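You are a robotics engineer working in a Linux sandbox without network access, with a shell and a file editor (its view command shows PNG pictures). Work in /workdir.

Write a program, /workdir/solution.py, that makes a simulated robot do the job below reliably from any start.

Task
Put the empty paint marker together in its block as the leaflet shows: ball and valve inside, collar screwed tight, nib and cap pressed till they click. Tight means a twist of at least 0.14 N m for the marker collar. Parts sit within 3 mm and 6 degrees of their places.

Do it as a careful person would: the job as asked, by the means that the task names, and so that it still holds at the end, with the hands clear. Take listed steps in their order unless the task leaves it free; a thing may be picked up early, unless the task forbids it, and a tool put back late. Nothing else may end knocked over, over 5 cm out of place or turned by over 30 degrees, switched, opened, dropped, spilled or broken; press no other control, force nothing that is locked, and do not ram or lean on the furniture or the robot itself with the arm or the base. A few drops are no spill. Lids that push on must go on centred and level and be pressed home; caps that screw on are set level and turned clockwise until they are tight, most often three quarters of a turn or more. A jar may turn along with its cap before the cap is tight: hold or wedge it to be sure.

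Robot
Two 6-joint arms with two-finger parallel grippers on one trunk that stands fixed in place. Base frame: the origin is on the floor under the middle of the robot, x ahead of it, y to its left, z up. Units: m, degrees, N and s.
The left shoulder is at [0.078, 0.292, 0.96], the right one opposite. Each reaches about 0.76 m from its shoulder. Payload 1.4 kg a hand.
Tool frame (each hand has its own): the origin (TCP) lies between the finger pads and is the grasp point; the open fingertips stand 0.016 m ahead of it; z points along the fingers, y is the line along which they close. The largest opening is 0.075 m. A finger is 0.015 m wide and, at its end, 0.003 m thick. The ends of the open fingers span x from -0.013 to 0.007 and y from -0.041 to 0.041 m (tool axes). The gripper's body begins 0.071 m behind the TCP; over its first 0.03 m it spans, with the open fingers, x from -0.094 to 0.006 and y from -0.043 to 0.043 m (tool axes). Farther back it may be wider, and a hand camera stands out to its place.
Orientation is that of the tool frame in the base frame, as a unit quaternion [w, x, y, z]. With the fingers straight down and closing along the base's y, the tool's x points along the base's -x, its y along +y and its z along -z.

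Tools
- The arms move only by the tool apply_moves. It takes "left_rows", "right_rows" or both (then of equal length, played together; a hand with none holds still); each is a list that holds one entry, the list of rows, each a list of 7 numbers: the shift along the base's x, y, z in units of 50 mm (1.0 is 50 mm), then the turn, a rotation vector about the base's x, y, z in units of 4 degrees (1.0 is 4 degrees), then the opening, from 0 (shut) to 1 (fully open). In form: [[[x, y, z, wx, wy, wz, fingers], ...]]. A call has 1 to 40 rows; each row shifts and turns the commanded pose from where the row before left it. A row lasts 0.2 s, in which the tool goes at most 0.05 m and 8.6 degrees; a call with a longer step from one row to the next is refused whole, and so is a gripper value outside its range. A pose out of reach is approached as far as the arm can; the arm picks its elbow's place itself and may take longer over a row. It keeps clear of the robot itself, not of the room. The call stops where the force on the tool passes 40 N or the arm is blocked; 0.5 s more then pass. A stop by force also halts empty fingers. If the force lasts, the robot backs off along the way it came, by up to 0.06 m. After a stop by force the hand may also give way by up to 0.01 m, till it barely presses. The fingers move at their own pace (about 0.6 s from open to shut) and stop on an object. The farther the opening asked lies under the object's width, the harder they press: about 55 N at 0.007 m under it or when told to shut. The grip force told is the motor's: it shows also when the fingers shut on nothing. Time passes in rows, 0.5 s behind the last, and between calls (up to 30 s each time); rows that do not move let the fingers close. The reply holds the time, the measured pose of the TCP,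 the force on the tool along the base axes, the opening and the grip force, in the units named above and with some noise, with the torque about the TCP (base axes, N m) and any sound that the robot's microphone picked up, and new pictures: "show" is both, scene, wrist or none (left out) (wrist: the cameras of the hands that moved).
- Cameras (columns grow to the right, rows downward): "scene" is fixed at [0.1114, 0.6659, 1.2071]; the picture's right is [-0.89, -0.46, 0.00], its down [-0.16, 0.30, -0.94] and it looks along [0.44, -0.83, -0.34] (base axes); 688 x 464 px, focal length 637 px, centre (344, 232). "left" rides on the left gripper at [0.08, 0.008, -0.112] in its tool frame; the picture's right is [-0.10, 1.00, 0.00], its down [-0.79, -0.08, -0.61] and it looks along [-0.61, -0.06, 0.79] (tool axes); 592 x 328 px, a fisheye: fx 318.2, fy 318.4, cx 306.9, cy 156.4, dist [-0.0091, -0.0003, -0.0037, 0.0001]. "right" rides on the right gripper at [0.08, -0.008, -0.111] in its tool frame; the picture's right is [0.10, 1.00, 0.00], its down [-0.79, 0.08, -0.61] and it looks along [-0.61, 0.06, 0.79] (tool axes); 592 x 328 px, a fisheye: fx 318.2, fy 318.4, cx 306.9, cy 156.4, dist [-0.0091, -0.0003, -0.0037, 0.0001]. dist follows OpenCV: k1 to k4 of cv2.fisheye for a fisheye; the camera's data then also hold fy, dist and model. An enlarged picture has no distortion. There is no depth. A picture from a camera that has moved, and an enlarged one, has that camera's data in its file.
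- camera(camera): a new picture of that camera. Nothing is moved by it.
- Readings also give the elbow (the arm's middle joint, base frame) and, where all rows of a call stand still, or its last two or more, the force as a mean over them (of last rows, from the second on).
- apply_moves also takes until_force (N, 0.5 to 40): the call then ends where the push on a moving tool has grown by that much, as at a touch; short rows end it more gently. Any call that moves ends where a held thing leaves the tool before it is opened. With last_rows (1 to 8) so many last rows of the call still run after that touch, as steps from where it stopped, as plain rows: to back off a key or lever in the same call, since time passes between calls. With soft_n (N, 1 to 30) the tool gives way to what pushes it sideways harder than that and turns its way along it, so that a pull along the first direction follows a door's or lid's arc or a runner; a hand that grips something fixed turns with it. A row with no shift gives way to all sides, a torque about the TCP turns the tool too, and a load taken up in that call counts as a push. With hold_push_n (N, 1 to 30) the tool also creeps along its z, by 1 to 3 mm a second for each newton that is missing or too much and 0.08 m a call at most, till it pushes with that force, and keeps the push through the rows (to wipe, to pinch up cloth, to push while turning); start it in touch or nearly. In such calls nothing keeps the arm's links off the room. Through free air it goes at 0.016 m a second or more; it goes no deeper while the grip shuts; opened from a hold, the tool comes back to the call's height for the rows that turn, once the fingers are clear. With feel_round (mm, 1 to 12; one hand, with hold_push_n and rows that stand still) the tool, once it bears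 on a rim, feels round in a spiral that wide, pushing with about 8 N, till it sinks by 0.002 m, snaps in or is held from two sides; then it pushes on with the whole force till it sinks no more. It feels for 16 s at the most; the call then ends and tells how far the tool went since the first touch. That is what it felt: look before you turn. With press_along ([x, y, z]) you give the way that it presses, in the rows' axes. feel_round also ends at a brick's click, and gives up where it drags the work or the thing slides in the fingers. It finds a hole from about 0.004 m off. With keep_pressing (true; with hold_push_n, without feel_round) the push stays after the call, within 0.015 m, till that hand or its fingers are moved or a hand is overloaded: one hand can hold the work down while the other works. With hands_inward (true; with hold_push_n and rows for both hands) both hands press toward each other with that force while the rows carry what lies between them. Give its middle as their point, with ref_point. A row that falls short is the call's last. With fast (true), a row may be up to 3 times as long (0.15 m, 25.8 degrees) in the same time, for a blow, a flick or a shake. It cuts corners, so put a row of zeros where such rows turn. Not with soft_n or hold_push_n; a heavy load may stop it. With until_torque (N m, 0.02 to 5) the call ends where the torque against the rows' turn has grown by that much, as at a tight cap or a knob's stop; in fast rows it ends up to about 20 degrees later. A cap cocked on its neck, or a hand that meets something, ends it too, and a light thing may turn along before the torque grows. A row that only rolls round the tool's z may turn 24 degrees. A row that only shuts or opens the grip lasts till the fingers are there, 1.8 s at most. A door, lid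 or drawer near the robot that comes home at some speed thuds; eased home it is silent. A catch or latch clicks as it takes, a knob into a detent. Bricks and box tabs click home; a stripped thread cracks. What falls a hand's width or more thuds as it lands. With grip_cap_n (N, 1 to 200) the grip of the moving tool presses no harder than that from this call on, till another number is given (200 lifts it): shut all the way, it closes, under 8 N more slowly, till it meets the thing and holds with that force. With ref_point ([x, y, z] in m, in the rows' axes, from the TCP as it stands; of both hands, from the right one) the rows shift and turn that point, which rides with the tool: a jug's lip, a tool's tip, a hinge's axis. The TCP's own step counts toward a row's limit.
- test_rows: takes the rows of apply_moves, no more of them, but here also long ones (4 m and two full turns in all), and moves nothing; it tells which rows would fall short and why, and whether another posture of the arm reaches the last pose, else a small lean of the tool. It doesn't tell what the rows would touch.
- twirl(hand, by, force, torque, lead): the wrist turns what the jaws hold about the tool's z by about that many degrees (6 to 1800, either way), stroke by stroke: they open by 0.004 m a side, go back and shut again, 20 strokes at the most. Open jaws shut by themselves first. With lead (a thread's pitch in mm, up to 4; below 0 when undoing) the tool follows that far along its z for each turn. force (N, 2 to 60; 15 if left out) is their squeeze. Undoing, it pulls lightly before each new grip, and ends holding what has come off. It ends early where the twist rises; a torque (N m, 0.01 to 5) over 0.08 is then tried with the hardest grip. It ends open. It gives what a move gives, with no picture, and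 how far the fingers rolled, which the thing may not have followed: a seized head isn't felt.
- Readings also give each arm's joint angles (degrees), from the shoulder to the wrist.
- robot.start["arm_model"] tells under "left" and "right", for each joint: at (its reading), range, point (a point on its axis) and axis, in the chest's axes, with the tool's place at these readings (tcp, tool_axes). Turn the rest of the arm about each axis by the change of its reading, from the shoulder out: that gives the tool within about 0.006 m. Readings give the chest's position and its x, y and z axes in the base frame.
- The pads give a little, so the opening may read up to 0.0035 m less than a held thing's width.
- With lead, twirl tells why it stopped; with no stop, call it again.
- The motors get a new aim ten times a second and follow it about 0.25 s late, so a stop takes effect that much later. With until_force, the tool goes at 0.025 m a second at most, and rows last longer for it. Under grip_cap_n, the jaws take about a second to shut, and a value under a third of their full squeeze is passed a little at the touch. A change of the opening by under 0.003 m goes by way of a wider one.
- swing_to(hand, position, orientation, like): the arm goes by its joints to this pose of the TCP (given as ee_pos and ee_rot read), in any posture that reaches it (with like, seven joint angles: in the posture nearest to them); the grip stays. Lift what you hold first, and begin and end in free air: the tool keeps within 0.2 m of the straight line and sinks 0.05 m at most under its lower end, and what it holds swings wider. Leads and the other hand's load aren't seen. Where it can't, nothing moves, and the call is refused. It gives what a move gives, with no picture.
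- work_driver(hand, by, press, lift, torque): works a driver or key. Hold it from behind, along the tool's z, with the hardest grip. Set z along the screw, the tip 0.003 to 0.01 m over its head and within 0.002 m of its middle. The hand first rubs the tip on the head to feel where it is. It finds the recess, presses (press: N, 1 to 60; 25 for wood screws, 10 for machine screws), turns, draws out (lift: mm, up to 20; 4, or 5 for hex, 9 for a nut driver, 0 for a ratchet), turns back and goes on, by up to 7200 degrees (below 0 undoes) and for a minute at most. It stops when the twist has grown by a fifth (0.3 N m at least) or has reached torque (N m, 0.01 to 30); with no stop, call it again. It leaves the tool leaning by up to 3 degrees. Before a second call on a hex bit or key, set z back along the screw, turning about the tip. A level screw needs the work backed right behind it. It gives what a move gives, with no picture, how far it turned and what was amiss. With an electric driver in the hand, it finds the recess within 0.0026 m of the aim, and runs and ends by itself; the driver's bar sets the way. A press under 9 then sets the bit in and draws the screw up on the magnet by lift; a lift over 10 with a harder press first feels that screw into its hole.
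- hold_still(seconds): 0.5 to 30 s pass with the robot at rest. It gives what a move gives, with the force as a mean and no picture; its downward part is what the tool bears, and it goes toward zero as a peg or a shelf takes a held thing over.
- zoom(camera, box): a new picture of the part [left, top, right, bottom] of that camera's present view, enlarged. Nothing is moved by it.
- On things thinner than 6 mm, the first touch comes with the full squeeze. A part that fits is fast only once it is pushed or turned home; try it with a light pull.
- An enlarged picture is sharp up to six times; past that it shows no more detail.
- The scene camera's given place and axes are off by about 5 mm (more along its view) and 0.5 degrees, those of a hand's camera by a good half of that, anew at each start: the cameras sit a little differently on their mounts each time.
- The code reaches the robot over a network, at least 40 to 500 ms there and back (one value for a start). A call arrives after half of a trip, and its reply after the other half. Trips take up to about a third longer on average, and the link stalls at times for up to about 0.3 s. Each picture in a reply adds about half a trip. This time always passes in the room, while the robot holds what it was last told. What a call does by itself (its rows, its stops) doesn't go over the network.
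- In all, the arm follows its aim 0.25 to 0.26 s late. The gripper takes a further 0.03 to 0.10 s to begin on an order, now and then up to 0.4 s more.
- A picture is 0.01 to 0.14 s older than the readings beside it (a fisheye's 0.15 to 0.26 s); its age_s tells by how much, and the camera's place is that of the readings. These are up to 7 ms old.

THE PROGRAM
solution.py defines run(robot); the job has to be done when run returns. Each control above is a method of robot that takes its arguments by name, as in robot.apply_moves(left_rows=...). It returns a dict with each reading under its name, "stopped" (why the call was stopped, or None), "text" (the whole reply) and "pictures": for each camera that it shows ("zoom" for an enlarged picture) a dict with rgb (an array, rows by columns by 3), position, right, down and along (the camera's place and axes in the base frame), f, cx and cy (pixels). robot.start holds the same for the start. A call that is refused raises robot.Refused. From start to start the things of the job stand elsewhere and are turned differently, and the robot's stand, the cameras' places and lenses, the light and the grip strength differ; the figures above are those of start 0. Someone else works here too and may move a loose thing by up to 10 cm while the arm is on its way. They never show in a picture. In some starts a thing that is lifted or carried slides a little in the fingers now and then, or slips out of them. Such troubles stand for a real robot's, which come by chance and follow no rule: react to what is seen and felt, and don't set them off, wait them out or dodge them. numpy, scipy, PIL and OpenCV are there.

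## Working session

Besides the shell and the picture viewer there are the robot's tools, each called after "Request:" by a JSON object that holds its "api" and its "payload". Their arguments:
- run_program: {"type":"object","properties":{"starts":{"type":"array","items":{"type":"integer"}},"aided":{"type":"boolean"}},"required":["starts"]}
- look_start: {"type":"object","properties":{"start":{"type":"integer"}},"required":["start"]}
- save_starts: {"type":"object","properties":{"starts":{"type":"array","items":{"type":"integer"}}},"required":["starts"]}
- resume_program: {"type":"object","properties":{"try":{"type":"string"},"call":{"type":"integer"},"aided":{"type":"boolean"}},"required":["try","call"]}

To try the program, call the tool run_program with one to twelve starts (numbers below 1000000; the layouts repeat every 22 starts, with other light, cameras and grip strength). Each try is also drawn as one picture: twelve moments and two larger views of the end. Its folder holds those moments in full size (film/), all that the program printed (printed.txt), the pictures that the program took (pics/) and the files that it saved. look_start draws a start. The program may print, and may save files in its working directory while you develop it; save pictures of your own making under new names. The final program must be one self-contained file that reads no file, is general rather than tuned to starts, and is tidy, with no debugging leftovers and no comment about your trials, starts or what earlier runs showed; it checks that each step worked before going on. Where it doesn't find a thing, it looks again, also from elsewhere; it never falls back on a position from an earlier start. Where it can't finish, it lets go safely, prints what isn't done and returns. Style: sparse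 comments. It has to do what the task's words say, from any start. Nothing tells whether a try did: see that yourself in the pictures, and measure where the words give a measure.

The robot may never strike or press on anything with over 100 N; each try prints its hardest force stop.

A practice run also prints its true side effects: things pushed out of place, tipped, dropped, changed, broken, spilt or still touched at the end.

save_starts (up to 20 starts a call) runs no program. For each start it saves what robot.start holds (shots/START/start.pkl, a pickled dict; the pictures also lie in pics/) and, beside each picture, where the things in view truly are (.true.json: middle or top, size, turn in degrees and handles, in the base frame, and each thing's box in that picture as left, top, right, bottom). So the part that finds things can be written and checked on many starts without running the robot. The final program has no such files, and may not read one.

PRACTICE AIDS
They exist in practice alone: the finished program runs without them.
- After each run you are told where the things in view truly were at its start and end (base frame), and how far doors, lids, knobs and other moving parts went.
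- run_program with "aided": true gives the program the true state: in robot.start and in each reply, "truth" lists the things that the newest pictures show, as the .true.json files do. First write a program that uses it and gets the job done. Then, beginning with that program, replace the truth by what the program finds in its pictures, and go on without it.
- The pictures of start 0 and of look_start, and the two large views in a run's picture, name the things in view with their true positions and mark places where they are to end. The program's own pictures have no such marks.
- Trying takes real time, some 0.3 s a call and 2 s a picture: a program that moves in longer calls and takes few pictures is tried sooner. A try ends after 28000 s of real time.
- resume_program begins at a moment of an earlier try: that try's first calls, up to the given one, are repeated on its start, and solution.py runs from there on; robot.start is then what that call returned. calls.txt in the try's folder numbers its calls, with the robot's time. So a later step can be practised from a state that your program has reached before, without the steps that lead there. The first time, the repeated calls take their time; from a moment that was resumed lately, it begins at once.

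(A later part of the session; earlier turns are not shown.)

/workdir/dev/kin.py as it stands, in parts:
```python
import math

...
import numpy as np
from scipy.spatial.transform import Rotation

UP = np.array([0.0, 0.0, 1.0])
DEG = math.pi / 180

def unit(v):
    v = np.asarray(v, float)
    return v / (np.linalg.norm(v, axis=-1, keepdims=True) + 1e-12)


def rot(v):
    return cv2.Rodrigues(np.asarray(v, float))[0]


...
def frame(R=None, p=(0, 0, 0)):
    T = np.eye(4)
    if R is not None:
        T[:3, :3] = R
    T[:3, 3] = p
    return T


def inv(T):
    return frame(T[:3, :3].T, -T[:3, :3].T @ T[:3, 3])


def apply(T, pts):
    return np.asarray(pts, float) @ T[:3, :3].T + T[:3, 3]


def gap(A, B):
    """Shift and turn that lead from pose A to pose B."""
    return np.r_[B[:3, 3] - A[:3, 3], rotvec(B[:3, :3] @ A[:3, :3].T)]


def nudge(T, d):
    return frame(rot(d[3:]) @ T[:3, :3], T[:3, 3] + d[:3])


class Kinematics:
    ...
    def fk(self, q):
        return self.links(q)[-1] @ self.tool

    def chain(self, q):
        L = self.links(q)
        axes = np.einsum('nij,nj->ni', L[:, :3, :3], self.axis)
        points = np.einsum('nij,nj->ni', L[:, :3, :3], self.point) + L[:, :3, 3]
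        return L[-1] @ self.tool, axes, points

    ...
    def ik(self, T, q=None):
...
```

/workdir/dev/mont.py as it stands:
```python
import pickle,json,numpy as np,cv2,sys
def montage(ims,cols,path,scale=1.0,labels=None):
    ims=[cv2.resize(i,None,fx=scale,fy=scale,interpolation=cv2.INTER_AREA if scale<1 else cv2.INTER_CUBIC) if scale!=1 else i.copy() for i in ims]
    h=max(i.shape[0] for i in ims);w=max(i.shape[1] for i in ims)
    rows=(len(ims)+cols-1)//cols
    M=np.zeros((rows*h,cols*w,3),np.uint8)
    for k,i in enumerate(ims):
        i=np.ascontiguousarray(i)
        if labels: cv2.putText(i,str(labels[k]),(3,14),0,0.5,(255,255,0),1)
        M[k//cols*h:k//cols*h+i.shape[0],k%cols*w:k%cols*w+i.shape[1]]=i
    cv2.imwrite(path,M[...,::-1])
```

View /workdir/dev/m1.png

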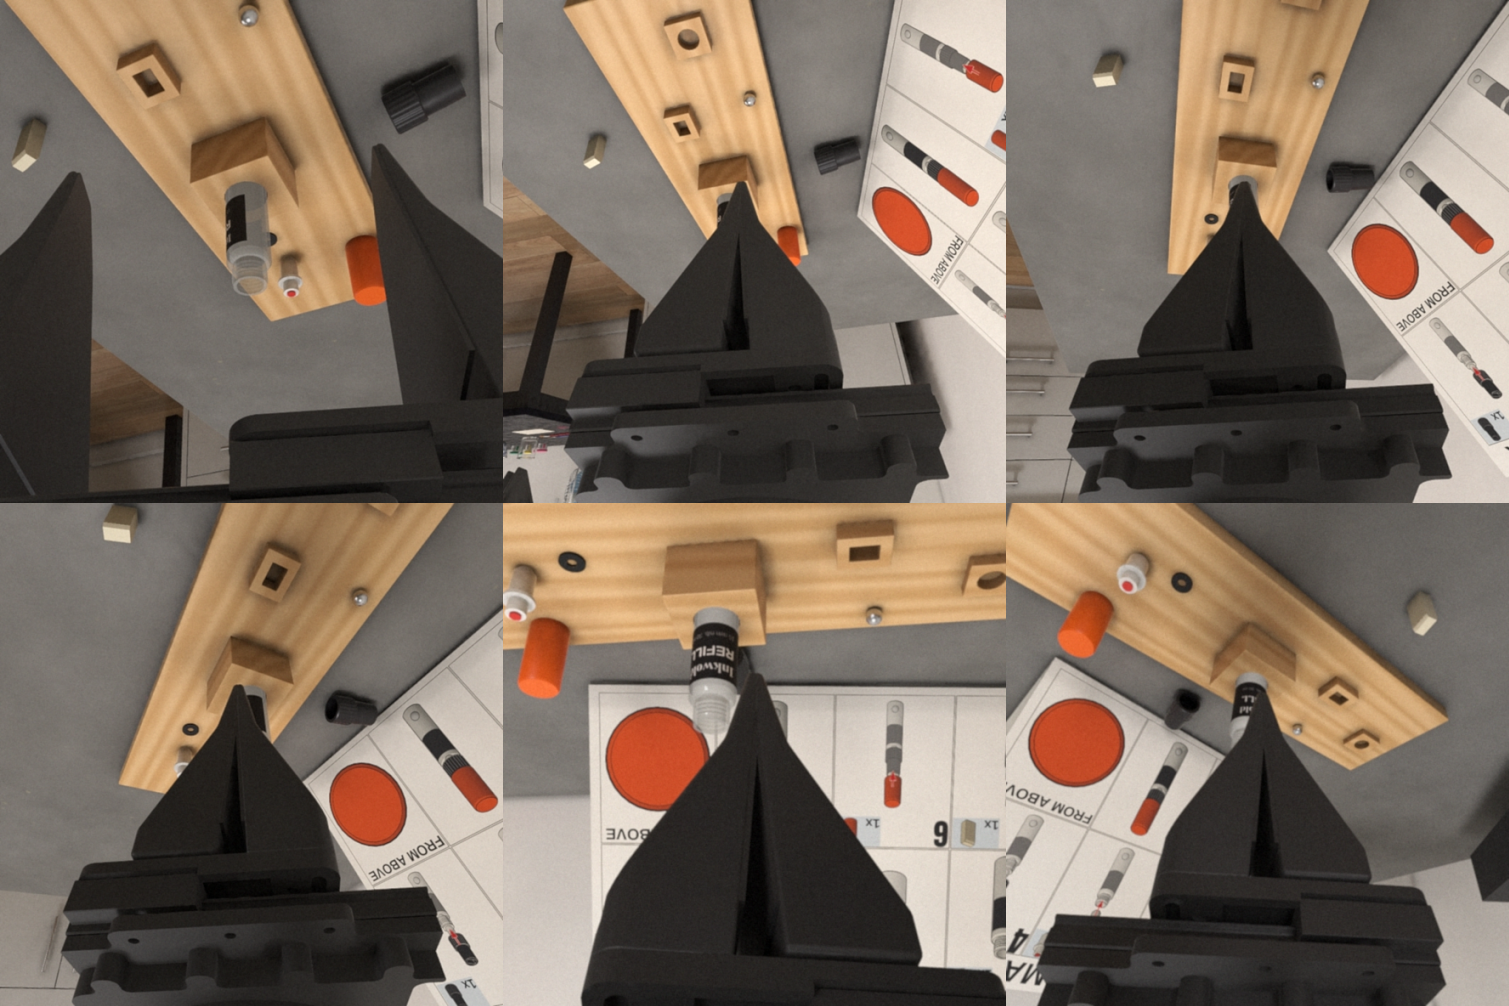

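```bash
cd /workdir; cat > dev/vis.py <<'E'


# ---------------------------------------------------------------- shapes and pictures

def half_spaces(points):
    planes = ConvexHull(points).equations
    return planes[np.unique(planes.round(5), axis=0, return_index=True)[1]]


def corners(lo, hi):
    return np.array(list(itertools.product(*zip(lo, hi))), float)


def circle(r, z, n=20, x=0.0, y=0.0):
    a = np.arange(n) * 2 * math.pi / n
    return np.c_[x + r * np.cos(a), y + r * np.sin(a), np.full(n, z)]


class Shape:
    """Convex pieces plus the edges that they show in a picture. Built in mm, kept in m."""

    def __init__(self):
        self.pieces, self.planes, self.lines, self.rings, self.flanks = [], [], [], [], []
        self.radius = None

    def solid(self, points, creases=False):
        points = np.asarray(points, float) * MM
        planes = half_spaces(points)
        self.pieces.append(points)
        self.planes.append(planes)
        if creases:
            on = np.abs(points @ planes[:, :3].T + planes[:, 3]) < 2e-5
            for i, j in itertools.combinations(range(len(points)), 2):
                if (on[i] & on[j]).sum() >= 2:
                    self.lines.append(points[[i, j]])
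        return self

    def box(self, lo, hi, creases=True):
        return self.solid(corners(lo, hi), creases)

    def path(self, *points):
        points = np.array(points, float) * MM
        self.lines += [points[i:i + 2] for i in range(len(points) - 1)]
        return self

    def oblong(self, x, y, z, dx, dy):
        return self.path(*[(x + i * dx / 2, y + j * dy / 2, z) for i, j in ((1, 1), (1, -1), (-1, -1), (-1, 1), (1, 1))])

    def ring(self, r, z, x=0.0, y=0.0):
        self.rings.append(np.array([r, z, x, y]) * MM)
        return self

    def lathe(self, *profile, rings=(0, -1)):
        self.solid(np.vstack([circle(r, z) for r, z in profile]))
        self.flanks += [np.array(a + b) * MM for a, b in zip(profile, profile[1:])]
        for i in rings:
            self.ring(*profile[i])
        return self

    def sphere(self, r):
        self.radius = r * MM
        return self.solid(np.vstack([circle(r * math.cos(a), r + r * math.sin(a), 10) for a in np.linspace(-1.4, 1.4, 7)]))

    def contour(self, eye, step):
        """Points on the edges as seen from eye, their tangents and the number of the edge of each."""
        lines, runs = list(self.lines), []
        far, bearing = math.hypot(eye[0], eye[1]), math.atan2(eye[1], eye[0])
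        for r0, z0, r1, z1 in self.flanks:
            c = (r0 + (r1 - r0) * (eye[2] - z0) / (z1 - z0)) / (far + 1e-9)
            if abs(c) < 1:
                for a in (bearing + math.acos(c), bearing - math.acos(c)):
                    lines.append(np.array([[r * math.cos(a), r * math.sin(a), z] for r, z in ((r0, z0), (r1, z1))]))
        for a, b in lines:
            length = math.dist(a, b)
            n = min(int(length / step + 0.4), 60)
            runs.append((a + (b - a) * ((np.arange(n) + 0.5) / max(n, 1))[:, None], np.tile((b - a) / length, (n, 1))))
        for r, z, x, y in self.rings:
            c = circle(1.0, 0.0, int(np.clip(2 * math.pi * r / step, 8, 90)))
            runs.append((c * r + [x, y, z], c[:, [1, 0, 2]] * [-1, 1, 0]))
        if self.radius:
            ray = eye - self.radius * UP
            k = self.radius / np.linalg.norm(ray)
            ray = unit(ray)
            side = unit(np.cross(ray, [0.6, 0.8, -0.1]))
            c = circle(1.0, 0.0, int(np.clip(2 * math.pi * self.radius / step, 12, 60))) @ [side, np.cross(ray, side), ray]
            runs.append((self.radius * (UP + k * ray + math.sqrt(1 - k * k) * c), np.cross(ray, c)))
        ids = np.concatenate([np.full(len(p), i) for i, (p, _) in enumerate(runs)])
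        return np.vstack([p for p, _ in runs]), np.vstack([t for _, t in runs]), ids

    def hides(self, eye, points, grow):
        hidden = np.zeros(len(points), bool)
        for planes in self.planes:
            start = planes[:, :3] @ eye + planes[:, 3] - grow
            rate = (points - eye) @ planes[:, :3].T
            t = -start / np.where(np.abs(rate) < 1e-12, 1e-12, rate)
            enter = np.where(rate < 0, t, 0.0).max(1, initial=0.0)
            hidden |= enter < np.where(rate >= 0, t, 1.0).min(1, initial=1.0)
        return hidden


class View:
    """An enlarged picture, its camera's pose and the parts of the robot that stand in it."""

    def __init__(self, picture, pose, screens=()):
        self.rgb = picture['rgb']
        self.f, self.centre = picture['f'], np.array([picture['cx'], picture['cy']]) - 0.5
        self.size = np.array(self.rgb.shape[1::-1])
        self.tone = cv2.GaussianBlur(np.log(self.rgb.astype(np.float32) + 30), (0, 0), 0.8)
        self.pose = pose
        self.screens = [(shape, inv(pose) @ T, grow) for shape, T, grow in screens]

    def pixels(self, local):
        return local[..., :2] / np.maximum(local[..., 2:], 0.01) * self.f + self.centre

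    def project(self, points):
        return self.pixels(apply(inv(self.pose), points))

    def scale(self, point):
        return self.f / max(apply(inv(self.pose), point)[2], 0.03)

    def inside(self, uv, margin=3):
        return ((uv > margin) & (uv < self.size - 1 - margin)).all(-1)

    def sample(self, image, uv):
        flat = np.float32(uv).reshape(-1, uv.shape[-2], 2)
        out = cv2.remap(image, flat, None, cv2.INTER_LINEAR, borderMode=cv2.BORDER_REPLICATE)
        return out.reshape(uv.shape[:-1] + image.shape[2:])

    def sees(self, points, bodies=()):
        seen = self.inside(self.project(points))
        screens = [(s, self.pose @ T, grow) for s, T, grow in self.screens]
        for shape, T, grow in screens + [(s, T, -0.00012) for s, T in bodies]:
            back = inv(T)
            seen[seen] = ~shape.hides(apply(back, self.pose[:3, 3]), apply(back, points[seen]), grow)
        return seen

    def outline(self, shape, T, others=(), step=7.0):
        """Visible edge points of a body (in its own frame), their pixels, normals and edge numbers."""
        points, tangents, ids = shape.contour(apply(inv(T), self.pose[:3, 3]), step / self.scale(T[:3, 3]))
        keep = self.sees(apply(T, points), [(shape, T)] + [b for b in others if b[0] is not shape])
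        points, tangents = points[keep], tangents[keep]
        uv = self.project(apply(T, points))
        along = unit(self.project(apply(T, points + 1e-4 * tangents)) - uv)
        return points, uv, along[:, ::-1] * [1, -1], ids[keep]

    def steps(self, uv, normals, reach):
        """Offsets and strengths of the clearest colour steps across each edge point."""
        s = np.arange(-reach - 2, reach + 3)
        line = uv[:, None] + normals[:, None] * s[:, None]
        along = normals[:, None, ::-1] * [1, -1]
        tone = sum(self.sample(self.tone, line + along * k) for k in (-3, -1.5, 0, 1.5, 3)) / 5
        g = np.sqrt(((tone[:, 2:] - tone[:, :-2]) ** 2).mean(-1)) / 2
        a, b, c = g[:, :-2], g[:, 1:-1], g[:, 2:]
        nearby = cv2.dilate(g, np.ones((1, 9), np.uint8))[:, 1:-1]
        peak = np.where((b > a) & (b >= c) & (b > 0.3 * nearby), b * b / (b * b + 0.014 ** 2), 0.0)
        peak *= self.inside(line[:, 2:-2], 1)
        offset = s[2:-2] + np.clip(0.5 * (a - c) / np.minimum(a - 2 * b + c, -1e-9), -0.5, 0.5)
        best = np.argsort(-peak, 1)[:, :5]
        return np.take_along_axis(offset, best, 1), np.take_along_axis(peak, best, 1) ** 2


Fit = collections.namedtuple('Fit', 'x info support counts')


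def fit_edges(terms, prior, reach, others=(), rounds=2, step=7.0):
    """Finds the parameters x that lay the edges on the pictures.

    terms: (view, shape, place), where place(x) is the body's pose; prior: spread of each parameter
    or their covariance; reach: how far (m) the edges may lie from where they are expected.
    """
    prior = np.asarray(prior, float)
    stiff = np.linalg.inv(prior) if prior.ndim == 2 else np.diag(prior ** -2.0)
    x, info = np.zeros(len(stiff)), np.zeros_like(stiff)
    support, counts = np.zeros(len(terms)), np.zeros(len(terms))
    for turn in range(rounds):
        rows = []
        for i, (view, shape, place) in enumerate(terms):
            T = place(x)
            mates = [(s, p(x)) for v, s, p in terms if v is view]
            points, uv, normals, ids = view.outline(shape, T, list(others) + mates, step)
            counts[i] = len(points)
            if len(points):
                span = int(np.clip(reach * view.scale(T[:3, 3]) / 3 ** turn, 3, 60))
                J = np.stack([((view.project(apply(place(x + d), points)) - uv) * normals).sum(1) / 1e-5
                              for d in np.eye(len(x)) * 1e-5], 1)
                share = np.minimum(1.0, (8 / np.bincount(ids)[ids]) ** 0.5)
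                rows.append((J, *view.steps(uv, normals, span), np.full(len(uv), span), share, np.full(len(uv), i)))
        if not rows:
            break
        J, offset, strength, span, share, term = map(np.concatenate, zip(*rows))
        dx = np.zeros(len(x))
        for k in np.r_[np.linspace(1, 0, 14), 0, 0]:
            sigma = (0.8 * (span / 1.6) ** k)[:, None]
            like = strength * np.exp(-0.5 * ((offset - (J @ dx)[:, None]) / sigma) ** 2)
            w = like / (like.sum(1, keepdims=True) + 0.15) * share[:, None] / sigma ** 2
            info = J.T @ (J * w.sum(1)[:, None])
            dx = np.linalg.solve(info + stiff, J.T @ (w * offset).sum(1) - stiff @ x)
        x = x + dx
        near = (np.sqrt(strength) * np.exp(-0.5 * ((offset - (J @ dx)[:, None]) / 1.3) ** 2)).max(1)
        support = np.bincount(term, near, len(terms)) / np.maximum(counts, 1)
    return Fit(x, info, support, counts)
E
sed -i 's/^import math$/import collections\nimport itertools\nimport math/; s/^from scipy.spatial.transform/from scipy.spatial import ConvexHull\nfrom scipy.spatial.transform/; s/^DEG = math.pi \/ 180/DEG = math.pi \/ 180\nMM = 0.001/' dev/kin.py
cat > dev/dv.py <<'E'
import sys,glob,pickle,json,time,os
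sys.path.insert(0,'/workdir/dev')
from mont import montage
def load(*names):
    src=''.join(open(f'/workdir/dev/{n}.py').read() for n in names)
    open('/tmp/lib_%d.py'%len(names),'w').write(src)
    exec(compile(src,'/tmp/lib_%d.py'%len(names),'exec'),globals())
    np.set_printoptions(precision=2,suppress=True,linewidth=200)
    return globals()
def campose(p): 
    u,_,vt=np.linalg.svd(np.array([p['right'],p['down'],p['along']]).T)
    return frame(u@vt,p['position'])
def loadpic(path):
    p=json.load(open(path[:-4]+'.json')); p['rgb']=cv2.imread(path)[...,::-1].copy(); return p
def draw(view,bodies,step=5.0,k=1,gamma=1,col=(0,255,0)):
    im=np.ascontiguousarray(view.rgb.copy())
    if gamma!=1: im=(255*(im/255.)**gamma).astype(np.uint8)
    if k!=1: im=cv2.resize(im,None,fx=k,fy=k,interpolation=cv2.INTER_CUBIC)
    for s,T in bodies:
        for u in view.outline(s,T,bodies,step)[1]:
            u=np.round((u+.5)*k-.5).astype(int); im[u[1],u[0]]=col
    return im
E
python3 - <<'E'
import sys;sys.path.insert(0,'dev')
import dv;globals().update(dv.load('kin','vis'))
P=[loadpic(f'runs/003_start5/pics/{i:03d}_zoom.png') for i in range(1,11)]
B=frame(rot(-135*DEG*UP),[0.424,-0.085,0.758])
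def ray(i,u,v):
    p=P[i];return np.array([(u-p['cx'])/p['f'],(v-p['cy'])/p['f'],1])
def m2(u,v): i=4+(v//464)*3+u//464; return ray(i,u%464+112,v%464)
from scipy.optimize import least_squares
C=inv(B)@campose(P[0])
def pts(x):
    a,b=x[6:8]
    return [((.2,-.065,0),m2(313,137)),((-.2,.065,0),m2(704,721)),((-.2,.065,-.018),m2(704,788)),((-a,-b,.036),m2(1148,775)),((-a,-b,0),m2(1148,902)),((-a,b,.036),m2(1014,729)),((a,-b,.036),m2(1280,727)),((a,-b,0),m2(1280,849)),((-a,b,0),m2(1015,851)),((0,0,.104),m2(1142,486))]
def res(x):
    T=inv(nudge(C,x[:6]));o=[]
    for k,(X,r) in enumerate(pts(x)):
        if k==0: X=(.2,.065,0)
        c=apply(T,X);o+=list((c[:2]/c[2]-r[:2])*3286)
    return np.r_[o,x[:3]/.005,x[3:6]/.01]
s=least_squares(res,np.r_[np.zeros(6),.025,.025]);print(s.x*1000,s.fun)
C=nudge(C,s.x[:6]);pickle.dump(C,open('dev/C5.pkl','wb'))
def on(r,z): d=C[:3,:3]@r;return (C[:3,3]+d*(z-C[2,3])/d[2])*1000
print('ring',on(m2(286,282),.002),on(m2(259,282),.002),on(m2(314,282),.002))
print('nibholder',on(m2(1199,448),0),on(m2(1136,422),0),on(m2(1285,412),0),on(m2(1199,405),.012))
print('valveholder',on(ray(0,397,445),0),on(ray(0,370,435),0),on(ray(0,426,433),0),on(ray(0,398,422),.008))
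print('leaflet', on(m2(1294,104),-.016),on(ray(3,897-688,916-464),-.016))
E
```

```text
[ -6.28 -11.96  -1.44   2.06   3.77  -1.12  25.58  25.93] [-0.09 -1.32 -2.29 -1.42  1.79  0.09  0.17 -1.08  1.65  1.06 -1.32  0.4  -0.88 -1.93 -0.47  0.32  0.14  2.97  1.32  0.89 -1.26 -2.39 -0.29  0.21  0.38 -0.11]
ring [ 84.59 -20.59   2.  ] [ 79.37 -14.77   2.  ] [ 90.01 -26.64   2.  ]
nibholder [-100.    -31.77    0.  ] [-100.04   -8.29    0.  ] [-70.62 -31.73  -0.  ] [-100.89  -33.14   12.  ]
valveholder [-173.61   -1.02    0.  ] [-176.45   26.12    0.  ] [-148.13   -0.42    0.  ] [-160.76   14.42    8.  ]
leaflet [136.8 181.3 -16. ] [-287.78  145.71  -16.  ]
```

```bash
cd /workdir; cat > dev/shapes.py <<'E'


BOARD = (Shape().box((-200, -65, -18), (200, 65, 0)).box((-26, -26, 0), (26, 26, 36))
         .box((-99.5, -32, 0), (-70.5, -8, 12)).oblong(-85, -20, 12, 17, 12)
         .box((-174, 1, 0), (-146, 29, 8)).ring(8, 8, -160, 15).ring(8, 2, 85, -20))


@functools.lru_cache(maxsize=64)
def gripper_shape(opening):
    """The hand in its tool frame, at an opening in mm."""
    shape = Shape().box((-94, -43, -86), (6, 43, -66), False).solid(np.vstack([circle(30, z, 10, -44) for z in (-86, -200)]))
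    shape.box((76, -20, -137), (102, 20, -116), False)
    for side in (-1, 1):
        for levels in zip(FINGER, FINGER[1:]):
            shape.solid([(x, side * (opening / 2 + y), z) for z, heel, thick in levels for x in (6, heel) for y in (0, thick)])
    return shape
FINGER = ((16, -6, 2), (-9, -29, 6.5), (-36, -57, 18), (-51, -97, 24), (-68, -97, 24))
E
cat > dev/a2.py <<'E'
import sys;sys.path.insert(0,'dev')
import functools,dv;dv.functools=functools;globals().update(dv.load('kin','vis','shapes'))
def woodmap(v):
    t=v.tone; a=t[...,0]-t[...,1]; b=t[...,1]-t[...,2]
    return ((a>0.08)&(b>0.15)&(a<1.3*b+0.05)).astype(np.float32)
def coarse(v):
    k=4; W=cv2.resize(woodmap(v),None,fx=1/k,fy=1/k,interpolation=cv2.INTER_AREA)*2-1
    for s,T,g in v.screens:
        for p in s.pieces:
            c=apply(T,p)
            if c[:,2].min()>0.005: cv2.fillConvexPoly(W,cv2.convexHull((v.pixels(c)/k).astype(np.int32)),0)
    m=22;best=None
    for roll in np.arange(-7,7.1,1)*DEG:
      for dz in (-.02,-.01,0,.01,.02):
        P=v.pose@frame(rot(roll*UP),[0,0,dz]); M=np.zeros(np.array(W.shape)+2*m,np.float32)
        for p in BOARD.pieces[:2]: cv2.fillConvexPoly(M,cv2.convexHull((v.pixels(apply(inv(P),p))/k+m).round().astype(np.int32)),1)
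        for p in (np.r_[circle(13,46),circle(13,100)]*MM,circle(9,2,10,85,-20)*MM): cv2.fillConvexPoly(M,cv2.convexHull((v.pixels(apply(inv(P),p))/k+m).round().astype(np.int32)),-1)
        r=cv2.matchTemplate(M,W,cv2.TM_CCORR);_,s,_,l=cv2.minMaxLoc(r)
        if best is None or s>best[0]: best=(s,P@frame(rot([-(l[1]-m)*k/v.f,(l[0]-m)*k/v.f,0])))
    v.pose=best[1]
OUT={};ims=[];ALL=[]
for st in (5,0,13):
    s,TR,pics,logs=pickle.load(open(f'runs/007_start{st}/log.pkl','rb'))
    t=TR['marker filling board'];B=frame(rot(t['yaw']*DEG*UP),t['centre'][:2]+[0.758])
    for p in pics:
        if p['cam']=='scene':continue
        K=Kinematics(s['arm_model'][p['hand']],np.array([0,0,.96]))
        T=inv(B)@K.fk(p['q']);C=inv(B)@campose(p)
        v=View(p,C,[(gripper_shape(round(p['o']*1000)),T,0.004)])
        coarse(v)
        for reach in (0.008,0.003):
            P=v.pose; f=fit_edges([(v,BOARD,lambda x:nudge(np.eye(4),x))],[.01]*3+[.05]*3,reach)
            v.pose=inv(nudge(np.eye(4),f.x))@P
        OUT.setdefault((st,p['hand']),[]).append(dict(K=K.__dict__,q=p['q'],dir=p['dir'],read=campose(p),true=B@v.pose,info=f.info,B=B,sup=f.support[0],n=f.counts[0]))
        if f.support[0]>0.55: ALL.append(v)
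        ims.append(draw(v,[(BOARD,np.eye(4))],3))
    for h in ('left','right'):
        o=OUT[st,h];print(st,h,np.array([x['sup'] for x in o])); g=np.array([gap(x['read'],x['true']) for x in o])*np.r_[[1000]*3,[1/DEG]*3];print('  ',g.mean(0),g.std(0))
pickle.dump(OUT,open('dev/poses.pkl','wb'))
montage(ims[3::24][:6],3,'dev/m1.png')
for name,sh,c in (('slab',Shape().box((-200,-65,-18),(200,65,0)),(0,0,0)),('block',Shape().box((-26,-26,0),(26,26,36)),(0,0,0)),('nib',Shape().box((-99.5,-32,0),(-70.5,-8,12)),(-85,-20,0)),('nibhole',Shape().oblong(-85,-20,12,17,12),(-85,-20,12)),('valve',Shape().box((-174,1,0),(-146,29,8)),(-160,15,0)),('vh',Shape().ring(8,8,-160,15),(-160,15,8)),('ring',Shape().ring(8,2,85,-20),(85,-20,2))):
    c=np.array(c)*MM
    pl=lambda x:frame(None,c+x[:3])@np.diag(np.r_[1+x[3:],1])@frame(None,-c)
    f=fit_edges([(v,sh,pl) for v in ALL],[.003]*3+[.1]*3,0.002,rounds=1)
    print(name,f.x[:3]*1000,f.x[3:]*100,np.average(f.support,weights=f.counts))
E
time python3 dev/a2.py
```

```text
5 left [0.81 0.72 0.83 0.79 0.82 0.83 0.82 0.84 0.81 0.78 0.82 0.8  0.78 0.76 0.76 0.76 0.81 0.82 0.81 0.85 0.84 0.84]
   [ 1.15 -0.88  1.62  0.36 -1.09 -1.57] [0.73 1.61 1.56 0.15 0.49 0.1 ]
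5 right [0.84 0.81 0.88 0.87 0.81 0.85 0.81 0.83 0.81 0.85 0.81 0.81 0.85 0.81 0.78 0.81 0.81 0.82 0.84 0.91 0.9  0.9 ]
   [-0.16  3.41  4.8  -0.53 -2.76  1.28] [1.1  0.89 1.62 0.2  0.27 0.13]
0 left [0.81 0.85 0.85 0.84 0.83 0.82 0.84 0.85 0.83 0.   0.86 0.84 0.84 0.82 0.81 0.82 0.8  0.81 0.8  0.87 0.85 0.7 ]
   [ 1.67  6.18  5.29  0.9  -0.02 -1.75] [3.83 2.73 1.37 0.57 0.45 0.27]
0 right [0.   0.   0.82 0.8  0.76 0.74 0.79 0.   0.8  0.83 0.76 0.8  0.77 0.76 0.74 0.76 0.76 0.77 0.76 0.   0.79 0.79]
   [-1.24 -6.57  7.3  -2.29  2.02 -1.61] [6.34 2.36 1.62 0.32 0.72 0.28]
13 left [0.85 0.81 0.79 0.88 0.82 0.86 0.87 0.87 0.83 0.84 0.81 0.87 0.85 0.91 0.89 0.9  0.82 0.83 0.81 0.73 0.73 0.73]
   [ 1.14  6.13  9.35  2.38  0.09 -0.62] [2.35 1.45 1.74 0.17 0.2  0.1 ]
13 right [0.81 0.78 0.84 0.76 0.83 0.   0.78 0.48 0.78 0.79 0.76 0.77 0.84 0.81 0.82 0.82 0.79 0.79 0.8  0.   0.   0.81]
   [-11.75  12.37  -1.09   2.42  -2.05  -3.09] [7.92 7.9  3.89 1.26 1.18 0.67]
slab [ 0.05 -0.02 -0.18] [ 0.04  0.02 -6.36] 0.8733861197275262
block [0.04 0.01 0.33] [-0.35 -0.19 -1.02] 0.7557027575543407
nib [-0.06 -0.04  0.3 ] [ 2.51 -0.24 -2.81] 0.7190298387285604
nibhole [-0.03 -0.05  0.17] [-5.   -7.65  0.  ] 0.9169225497663676
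valve [-0.04  0.08  0.39] [-0.89  0.61 -6.68] 0.7936953946165108
vh [-0.07 -0.04  0.11] [-5.16 -5.5   0.  ] 0.9373423669876085
ring [ 0.14 -0.07 -0.47] [-0.06  0.51  0.  ] 0.9109585922374076
real	0m20.426s
user	0m19.573s
sys	0m0.983s
```

View /workdir/dev/m1.png

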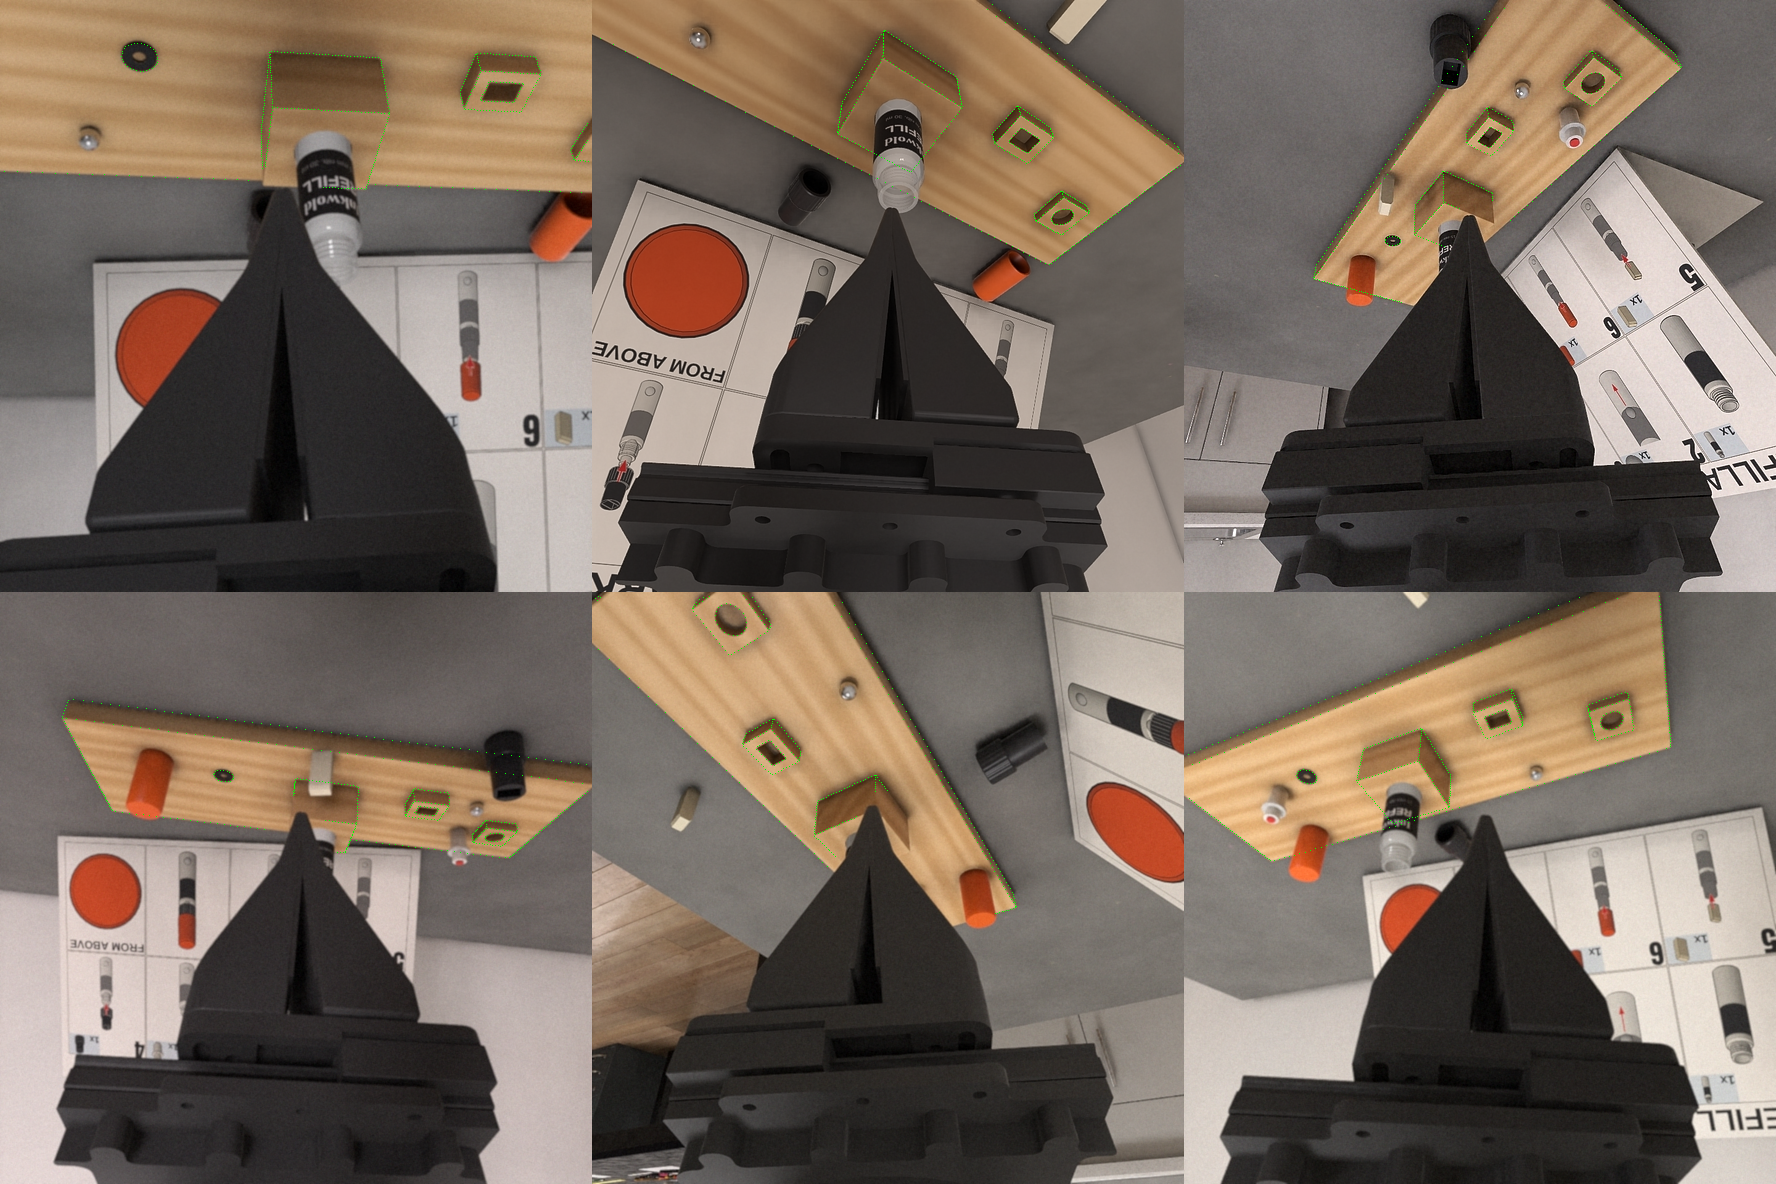

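```bash
cd /workdir; python3 - <<'E'
s=open('dev/vis.py').read()
s=s.replace("""        self.tone = cv2.GaussianBlur(np.log(self.rgb.astype(np.float32) + 30), (0, 0), 0.8)
""","""        self.soft = cv2.GaussianBlur(self.rgb.astype(np.float32), (0, 0), 0.8)
""")
s=s.replace("""        tone = sum(self.sample(self.tone, line + along * k) for k in (-3, -1.5, 0, 1.5, 3)) / 5
""","""        tone = sum(self.sample(self.soft, line + along * k) for k in (-3, -1.5, 0, 1.5, 3)) / 5
""")
s=s.replace("b * b / (b * b + 0.014 ** 2), 0.0)","b * b / (b * b + faint ** 2), 0.0)").replace("        nearby = cv2.dilate","        faint = 0.012 * (tone[:, 2:-2].mean(-1) + 45)\n        nearby = cv2.dilate")
open('dev/vis.py','w').write(s)
s=open('dev/shapes.py').read()
s=s.replace("    shape.box((76, -20, -137), (102, 20, -116), False)\n","")
s=s[:s.index('BOARD')]+'''BOARD = (Shape().box((-200, -65, -17.5), (200, 65, 0)).box((-26, -26, 0), (26, 26, 36))
         .box((-100, -32, 0), (-70, -8, 12)).oblong(-85, -20, 12, 16.2, 11.2)
         .box((-174, 1, 0), (-146, 29, 8)).ring(7.6, 8, -160, 15)
         .solid(circle(8, 0, 12, 85, -20).tolist() + circle(8, 2, 12, 85, -20).tolist())
         .ring(8, 2, 85, -20).ring(8, 0, 85, -20))
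'''+s[s.index('\n\n@functools'):]
open('dev/shapes.py','w').write(s)
s=open('dev/a2.py').read()
s=s.replace("t=v.tone;","t=np.log(v.soft+30);").replace("(-99.5,-32,0),(-70.5,-8,12)","(-100,-32,0),(-70,-8,12)")
open('dev/a2.py','w').write(s)
E
python3 dev/a2.py | tail -7
cat > dev/a3.py <<'E'
import sys;sys.path.insert(0,'dev')
import functools,dv;dv.functools=functools;globals().update(dv.load('kin','vis','shapes'))
from scipy.optimize import least_squares
OUT=pickle.load(open('dev/poses.pkl','rb'))
def grav(K,q):
    T,ax,pt=K.chain(q)
    ms=[(1,1.5,(pt[1]+pt[2])/2),(2,1.0,(pt[2]+pt[3])/2),(3,.47,pt[4]),(4,.4,apply(T,K.wrist)),(5,.7,apply(T,[-.04,0,-.1]))]
    return np.array([sum(np.cross(c-pt[j],[0,0,-9.81*m])@ax[j] for l,m,c in ms if l>=j) for j in range(6)])
for key,o in OUT.items():
    o=[x for x in o if x['sup']>0.65]
    K=Kinematics.__new__(Kinematics);K.__dict__=o[0]['K']
    M=inv(K.fk(o[0]['q']))@o[0]['read']; M=nudge(M,np.mean([gap(M,inv(K.fk(x['q']))@x['read']) for x in o],0))
    for x in o: x['q2']=K.ik(x['read']@inv(M),x['q']); x['g']=grav(K,x['q2'])
    print(key,len(o),'mount',M[:3,3]*1000,M[:3,2],'dq',np.std([x['q2']-x['q'] for x in o],0)/DEG)
    for mode in range(4):
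        sd=np.r_[[3*DEG]*6,[.003]*3,[.4*DEG]*3,[.001]*3,[.1*DEG]*3,[1e-6 if mode<1 else .01]*6,[1e-6 if mode!=2 else .005]*6,[1e-6 if mode!=3 else .02]*6]
        def err(p):
            return np.array([gap(nudge(np.eye(4),p[12:18])@K.fk(x['q2']+p[:6]+p[18:24]*x['g']+p[24:30]*x['dir']+p[30:36]*(x['q2']-K.at))@M@nudge(np.eye(4),p[6:12])@frame(None,[0,0,.2]),x['true']@frame(None,[0,0,.2])) for x in o])
        s=least_squares(lambda z:np.r_[(err(z*sd)/np.r_[[.0003]*3,[.002]*3]).ravel(),z],np.zeros(36),method='lm');p=s.x*sd
        e=err(p)*np.r_[[1000]*3,[1/DEG]*3]
        print('  ',mode,e.std(0),[np.r_[p[:6]/DEG,p[6:9]*1000],np.r_[p[18:24]/DEG,p[6:9]*1000],p[24:30]/DEG,p[30:]*100][mode])
print(o[0]['g'])
E
python3 dev/a3.py
```

```text
slab [ 0.05 -0.01 -0.17] [ 0.02 -0.02 -8.09] 0.860900741967476
block [0.06 0.02 0.25] [-0.31 -0.07 -0.81] 0.7410481006017889
nib [-0.07 -0.03  0.11] [-0.87 -0.27 -1.36] 0.7057111061968414
nibhole [-0.04 -0.04  0.12] [-3.64 -5.66  0.  ] 0.9315465285824214
valve [-0.06  0.09  0.18] [-1.01  0.49 -3.53] 0.7868820402195308
vh [-0.11  0.03  0.1 ] [-3.94 -4.19  0.  ] 0.9540084361245044
ring [ 0.14 -0.03 -0.57] [1.16 2.36 0.  ] 0.9256365463428904
(5, 'left') 22 mount [  79.6     7.23 -111.5 ] [-0.61 -0.06  0.79] dq [0.03 0.08 0.14 0.05 0.03 0.04]
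   0 [0.55 0.63 0.41 0.07 0.04 0.08] [-0.19  0.46  0.32 -1.4  -0.1  -1.83 -0.28  3.54 -0.39]
   1 [0.52 0.59 0.39 0.07 0.06 0.08] [ 0.    0.06  0.28  0.2   0.31  0.   -0.45  2.11  0.5 ]
   2 [0.4  0.44 0.34 0.07 0.05 0.07] [-0.08 -0.01  0.02  0.01 -0.03 -0.01]
   3 [0.52 0.57 0.33 0.08 0.06 0.08] [-0.56 -1.82 -0.26 -0.32 -0.86 -0.11]
(5, 'right') 22 mount [  81.56   -7.94 -111.39] [-0.61  0.06  0.79] dq [0.07 0.05 0.08 0.06 0.02 0.08]
   0 [0.44 0.47 0.39 0.15 0.12 0.07] [-0.05  0.3   0.79 -2.67  0.71 -1.67 -0.29  5.7  -2.68]
   1 [0.43 0.47 0.4  0.15 0.11 0.07] [ 0.    0.02 -0.05  0.29 -0.04  0.   -0.24  5.13 -2.3 ]
   2 [0.43 0.45 0.37 0.15 0.11 0.07] [-0.02 -0.   -0.03 -0.03  0.02 -0.01]
   3 [0.39 0.46 0.43 0.16 0.11 0.08] [ 0.57 -0.13  0.29  0.17  0.2   0.11]
(0, 'left') 22 mount [  80.56    7.3  -111.82] [-0.61 -0.06  0.79] dq [0.04 0.08 0.14 0.07 0.02 0.04]
   0 [0.52 1.61 0.7  0.17 0.15 0.09] [-0.82  0.39  0.51 -0.39 -0.64 -2.54  2.17  3.66 -7.37]
   1 [0.51 1.61 0.69 0.17 0.15 0.09] [ 0.    0.02  0.36 -0.13  0.12 -0.    2.17  3.46 -7.11]
   2 [0.48 1.61 0.68 0.17 0.16 0.1 ] [ 0.03  0.    0.01 -0.01  0.04  0.01]
   3 [0.47 1.59 0.66 0.16 0.16 0.1 ] [ 1.08 -0.84  0.26  1.57  0.08  0.21]
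(0, 'right') 22 mount [  80.75   -6.97 -111.76] [-0.61  0.06  0.79] dq [0.06 0.08 0.17 0.05 0.03 0.04]
   0 [0.7  0.86 0.6  0.09 0.11 0.09] [-0.37 -0.6   0.5   2.89  0.62  1.11 -0.15 -2.8  -6.41]
   1 [0.63 0.85 0.5  0.07 0.11 0.1 ] [ 0.    0.04  0.54  0.18 -0.25  0.   -0.21 -3.71 -5.61]
   2 [0.52 0.65 0.44 0.11 0.11 0.1 ] [-0.05  0.01  0.03 -0.02  0.07 -0.02]
   3 [0.63 0.81 0.51 0.09 0.12 0.09] [ 0.26 -1.29  0.03 -0.75  1.13 -0.15]
(13, 'left') 22 mount [  79.54    7.53 -111.47] [-0.61 -0.06  0.79] dq [0.04 0.04 0.06 0.04 0.03 0.05]
   0 [0.52 0.9  1.54 0.14 0.36 0.11] [-0.1  -0.23  0.67  0.66  1.21 -1.16  4.32  4.01 -7.66]
   1 [0.5  0.9  1.5  0.15 0.36 0.11] [ 0.    0.08  0.41 -0.01  0.39 -0.    3.97  3.34 -7.8 ]
   2 [0.49 0.69 1.49 0.14 0.36 0.13] [-0.12 -0.05 -0.03  0.02 -0.1  -0.07]
   3 [0.51 0.9  1.49 0.15 0.36 0.11] [-0.43 -1.68 -0.08 -0.99 -0.78 -0.15]
(13, 'right') 21 mount [  80.51   -8.42 -111.7 ] [-0.61  0.06  0.79] dq [0.04 0.09 0.13 0.07 0.02 0.05]
   0 [0.49 0.25 0.3  0.09 0.08 0.11] [ 0.31  1.02 -0.17 -4.19  0.36  3.49 -0.04  2.02 -3.8 ]
   1 [0.47 0.24 0.26 0.08 0.1  0.11] [ 0.    0.01  0.08 -0.44  0.93 -0.   -0.07  1.85 -3.92]
   2 [0.41 0.27 0.22 0.07 0.1  0.11] [-0.03 -0.01  0.02 -0.   -0.   -0.01]
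   3 [0.38 0.22 0.32 0.08 0.11 0.1 ] [-0.05 -0.1  -1.15 -1.15 -1.4  -0.03]
[ 0.   10.58  5.58  0.46 -0.14  0.  ]
```

```bash
cd /workdir; cat > dev/a3.py <<'E'
import sys;sys.path.insert(0,'dev')
import functools,dv;dv.functools=functools;globals().update(dv.load('kin','vis','shapes'))
from scipy.optimize import least_squares
OUT=pickle.load(open('dev/poses.pkl','rb'))
def grav(K,q):
    T,ax,pt=K.chain(q)
    ms=[(1,1.5,(pt[1]+pt[2])/2),(2,1.0,(pt[2]+pt[3])/2),(3,.47,pt[4]),(4,.4,apply(T,K.wrist)),(5,.7,apply(T,[-.04,0,-.1]))]
    return np.array([sum(np.cross(c-pt[j],[0,0,-9.81*m])@ax[j] for l,m,c in ms if l>=j) for j in range(6)])
MO={}
for key,o in OUT.items():
    o=[x for x in o if x['sup']>0.65]
    K=Kinematics.__new__(Kinematics);K.__dict__=o[0]['K']
    M=inv(K.fk(o[0]['q']))@o[0]['read']; M=nudge(M,np.mean([gap(M,inv(K.fk(x['q']))@x['read']) for x in o],0))
    for x in o:
        x['q2']=K.ik(x['read']@inv(M),x['q']); x['g']=grav(K,x['q2']); x['L']=np.linalg.cholesky(np.linalg.inv(np.linalg.inv(x['info'])+np.diag([.0002]*3+[.0003]*3)**2)).T
        pt=K.chain(x['q2'])[2]; x['len']=unit(np.array([pt[2]-pt[1],pt[3]-pt[2],pt[4]-pt[3]]))
    print(key)
    for mode in range(4):
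        sd=np.r_[[3*DEG]*6,[.005]*3,[.4*DEG]*3,[.0004]*3,[.03*DEG]*3,[1e-6 if mode<1 else .01]*6,[1e-6 if mode!=2 else .005]*6,[1e-6 if mode!=3 else .002]*3]
        def err(p):
            return np.array([gap(np.eye(4),inv(x['B'])@x['true']@inv(nudge(frame(None,p[30:]@x['len']),p[12:18])@K.fk(x['q2']+p[:6]+p[18:24]*x['g']+p[24:30]*x['dir'])@M@nudge(np.eye(4),p[6:12]))@x['B']) for x in o])
        Ls=np.array([x['L'] for x in o]);w=np.ones(len(o));z=np.zeros(33)
        for it in range(2):
            s=least_squares(lambda z:np.r_[(np.einsum('nij,nj->ni',Ls,err(z*sd))*w[:,None]).ravel(),z],z,method='lm',max_nfev=200);z=s.x;p=z*sd
            chi=np.linalg.norm(np.einsum('nij,nj->ni',Ls,err(p)),axis=1);w=1/np.sqrt(1+(chi/3)**4)
        e=err(p)*np.r_[[1000]*3,[1/DEG]*3]
        print('  ',mode,1.48*np.median(abs(e),0),[np.r_[p[:6]/DEG,p[6:9]*1000],np.r_[p[18:24]/DEG,p[6:9]*1000],p[24:30]/DEG,p[30:]*1000][mode], np.sort(chi)[-3:].round())
        if mode==1: MO[key]=M@nudge(np.eye(4),p[6:12])
pickle.dump(MO,open('dev/mounts.pkl','wb'))
E
python3 dev/a3.py; cat > dev/a4.py <<'E'
import sys;sys.path.insert(0,'dev')
import functools,dv;dv.functools=functools;globals().update(dv.load('kin','vis','shapes'))
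MO=pickle.load(open('dev/mounts.pkl','rb'))
F=Shape()
for s in (-1,1): F.path(*[(x,s*(37.5+y),z) for x,y,z in ((6,24,-51),(6,6.5,-9),(6,2,16),(6,0,16),(6,1.5,-51))]).path(*[(x,s*(37.5+y),z) for x,y,z in ((6,0,16),(-6,0,16),(-49,1,-30))])
ims=[]
for st in (5,0,13):
    s,TR,pics,logs=pickle.load(open(f'runs/007_start{st}/log.pkl','rb'))
    for p in pics:
        if p['tag']=='fingers' and p['o']>0.05: ims.append(draw(View(p,MO[st,p['hand']]),[(F,np.eye(4))],3,gamma=0.6)[120:])
montage(ims,3,'dev/m1.png')
E
python3 dev/a4.py
```

```text
(5, 'left')
   0 [0.94 0.26 0.64 0.15 0.08 0.08] [ 0.06  0.09  0.27 -1.03 -0.03 -1.73 -1.73  3.2  -0.51] [7. 8. 8.]
   1 [0.89 0.39 0.44 0.18 0.08 0.07] [ 0.    0.08  0.29  0.14  0.76  0.   -1.45  2.16  0.05] [6. 8. 8.]
   2 [0.59 0.27 0.35 0.15 0.08 0.07] [-0.04 -0.    0.01  0.02  0.02  0.03] [5. 5. 6.]
   3 [0.92 0.4  0.47 0.16 0.08 0.07] [-0.36 -1.41  0.04] [6. 8. 8.]
(5, 'right')
   0 [0.43 0.51 0.53 0.15 0.07 0.08] [ 0.69 -0.24  0.68 -2.05  0.86 -0.97  1.33  5.62 -3.14] [5. 7. 7.]
   1 [0.48 0.51 0.4  0.11 0.07 0.08] [ 0.    0.06 -0.19  0.36  0.38  0.01  1.32  5.53 -2.76] [5. 7. 7.]
   2 [0.43 0.46 0.41 0.11 0.07 0.07] [-0.03 -0.01 -0.    0.    0.    0.01] [6. 6. 6.]
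   3 [0.47 0.51 0.39 0.11 0.07 0.08] [-0.5  -0.58 -0.33] [5. 7. 7.]
(0, 'left')
   0 [0.54 0.38 1.12 0.23 0.21 0.14] [-0.42  0.31  0.05  0.06 -0.41 -2.39  0.9   2.89 -6.29] [ 9.  9. 20.]
   1 [0.65 0.37 1.3  0.3  0.23 0.14] [ 0.    0.04  0.14  0.28 -0.25 -0.    0.57  2.46 -5.79] [ 9.  9. 21.]
   2 [0.56 0.34 1.28 0.31 0.19 0.1 ] [-0.04 -0.02  0.01 -0.02 -0.04  0.01] [ 8.  9. 22.]
   3 [0.65 0.39 1.3  0.27 0.21 0.13] [ 0.85  1.56 -0.25] [ 9.  9. 21.]
(0, 'right')
   0 [0.9  1.25 1.18 0.12 0.08 0.13] [-1.04  1.06  0.03  1.79  0.42  0.31 -0.86  7.52 -7.47] [11. 12. 20.]
   1 [1.08 0.99 0.56 0.15 0.13 0.12] [ 0.   -0.04  0.37  0.51  0.06 -0.   -1.47  4.56 -5.91] [ 9. 11. 13.]
   2 [0.73 0.95 0.8  0.16 0.11 0.17] [-0.03 -0.01  0.01 -0.    0.05  0.02] [ 7.  8. 15.]
   3 [0.8  1.06 0.47 0.08 0.11 0.13] [ 1.75  4.48 -1.  ] [ 8. 10. 13.]
(13, 'left')
   0 [0.48 0.62 0.56 0.26 0.1  0.1 ] [ 0.01  0.33  0.08  0.83  1.27 -0.99  3.89  5.59 -8.36] [ 5.  7. 21.]
   1 [0.34 0.55 0.37 0.24 0.1  0.1 ] [ 0.    0.03 -0.01  0.79 -0.22 -0.    3.95  4.03 -7.16] [ 6.  6. 21.]
   2 [0.37 0.38 0.37 0.27 0.09 0.09] [-0.04  0.   -0.    0.   -0.   -0.03] [ 5.  6. 21.]
   3 [0.33 0.55 0.24 0.24 0.09 0.1 ] [ 0.49  2.   -2.14] [ 6.  6. 21.]
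(13, 'right')
   0 [0.63 1.01 1.11 0.39 0.18 0.18] [ 1.05 -0.11  0.64 -3.94  0.47  4.14  3.92 -0.32 -5.02] [12. 13. 16.]
   1 [0.62 0.64 0.44 0.4  0.28 0.15] [ 0.    0.11 -0.26 -0.57  1.22 -0.01  4.45  1.64 -7.16] [10. 10. 10.]
   2 [0.69 0.4  0.42 0.42 0.25 0.16] [-0.01  0.01 -0.01 -0.07  0.04  0.03] [ 9. 10. 11.]
   3 [0.81 0.35 0.66 0.39 0.25 0.18] [-4.3  -4.04 -0.89] [8. 8. 8.]
```

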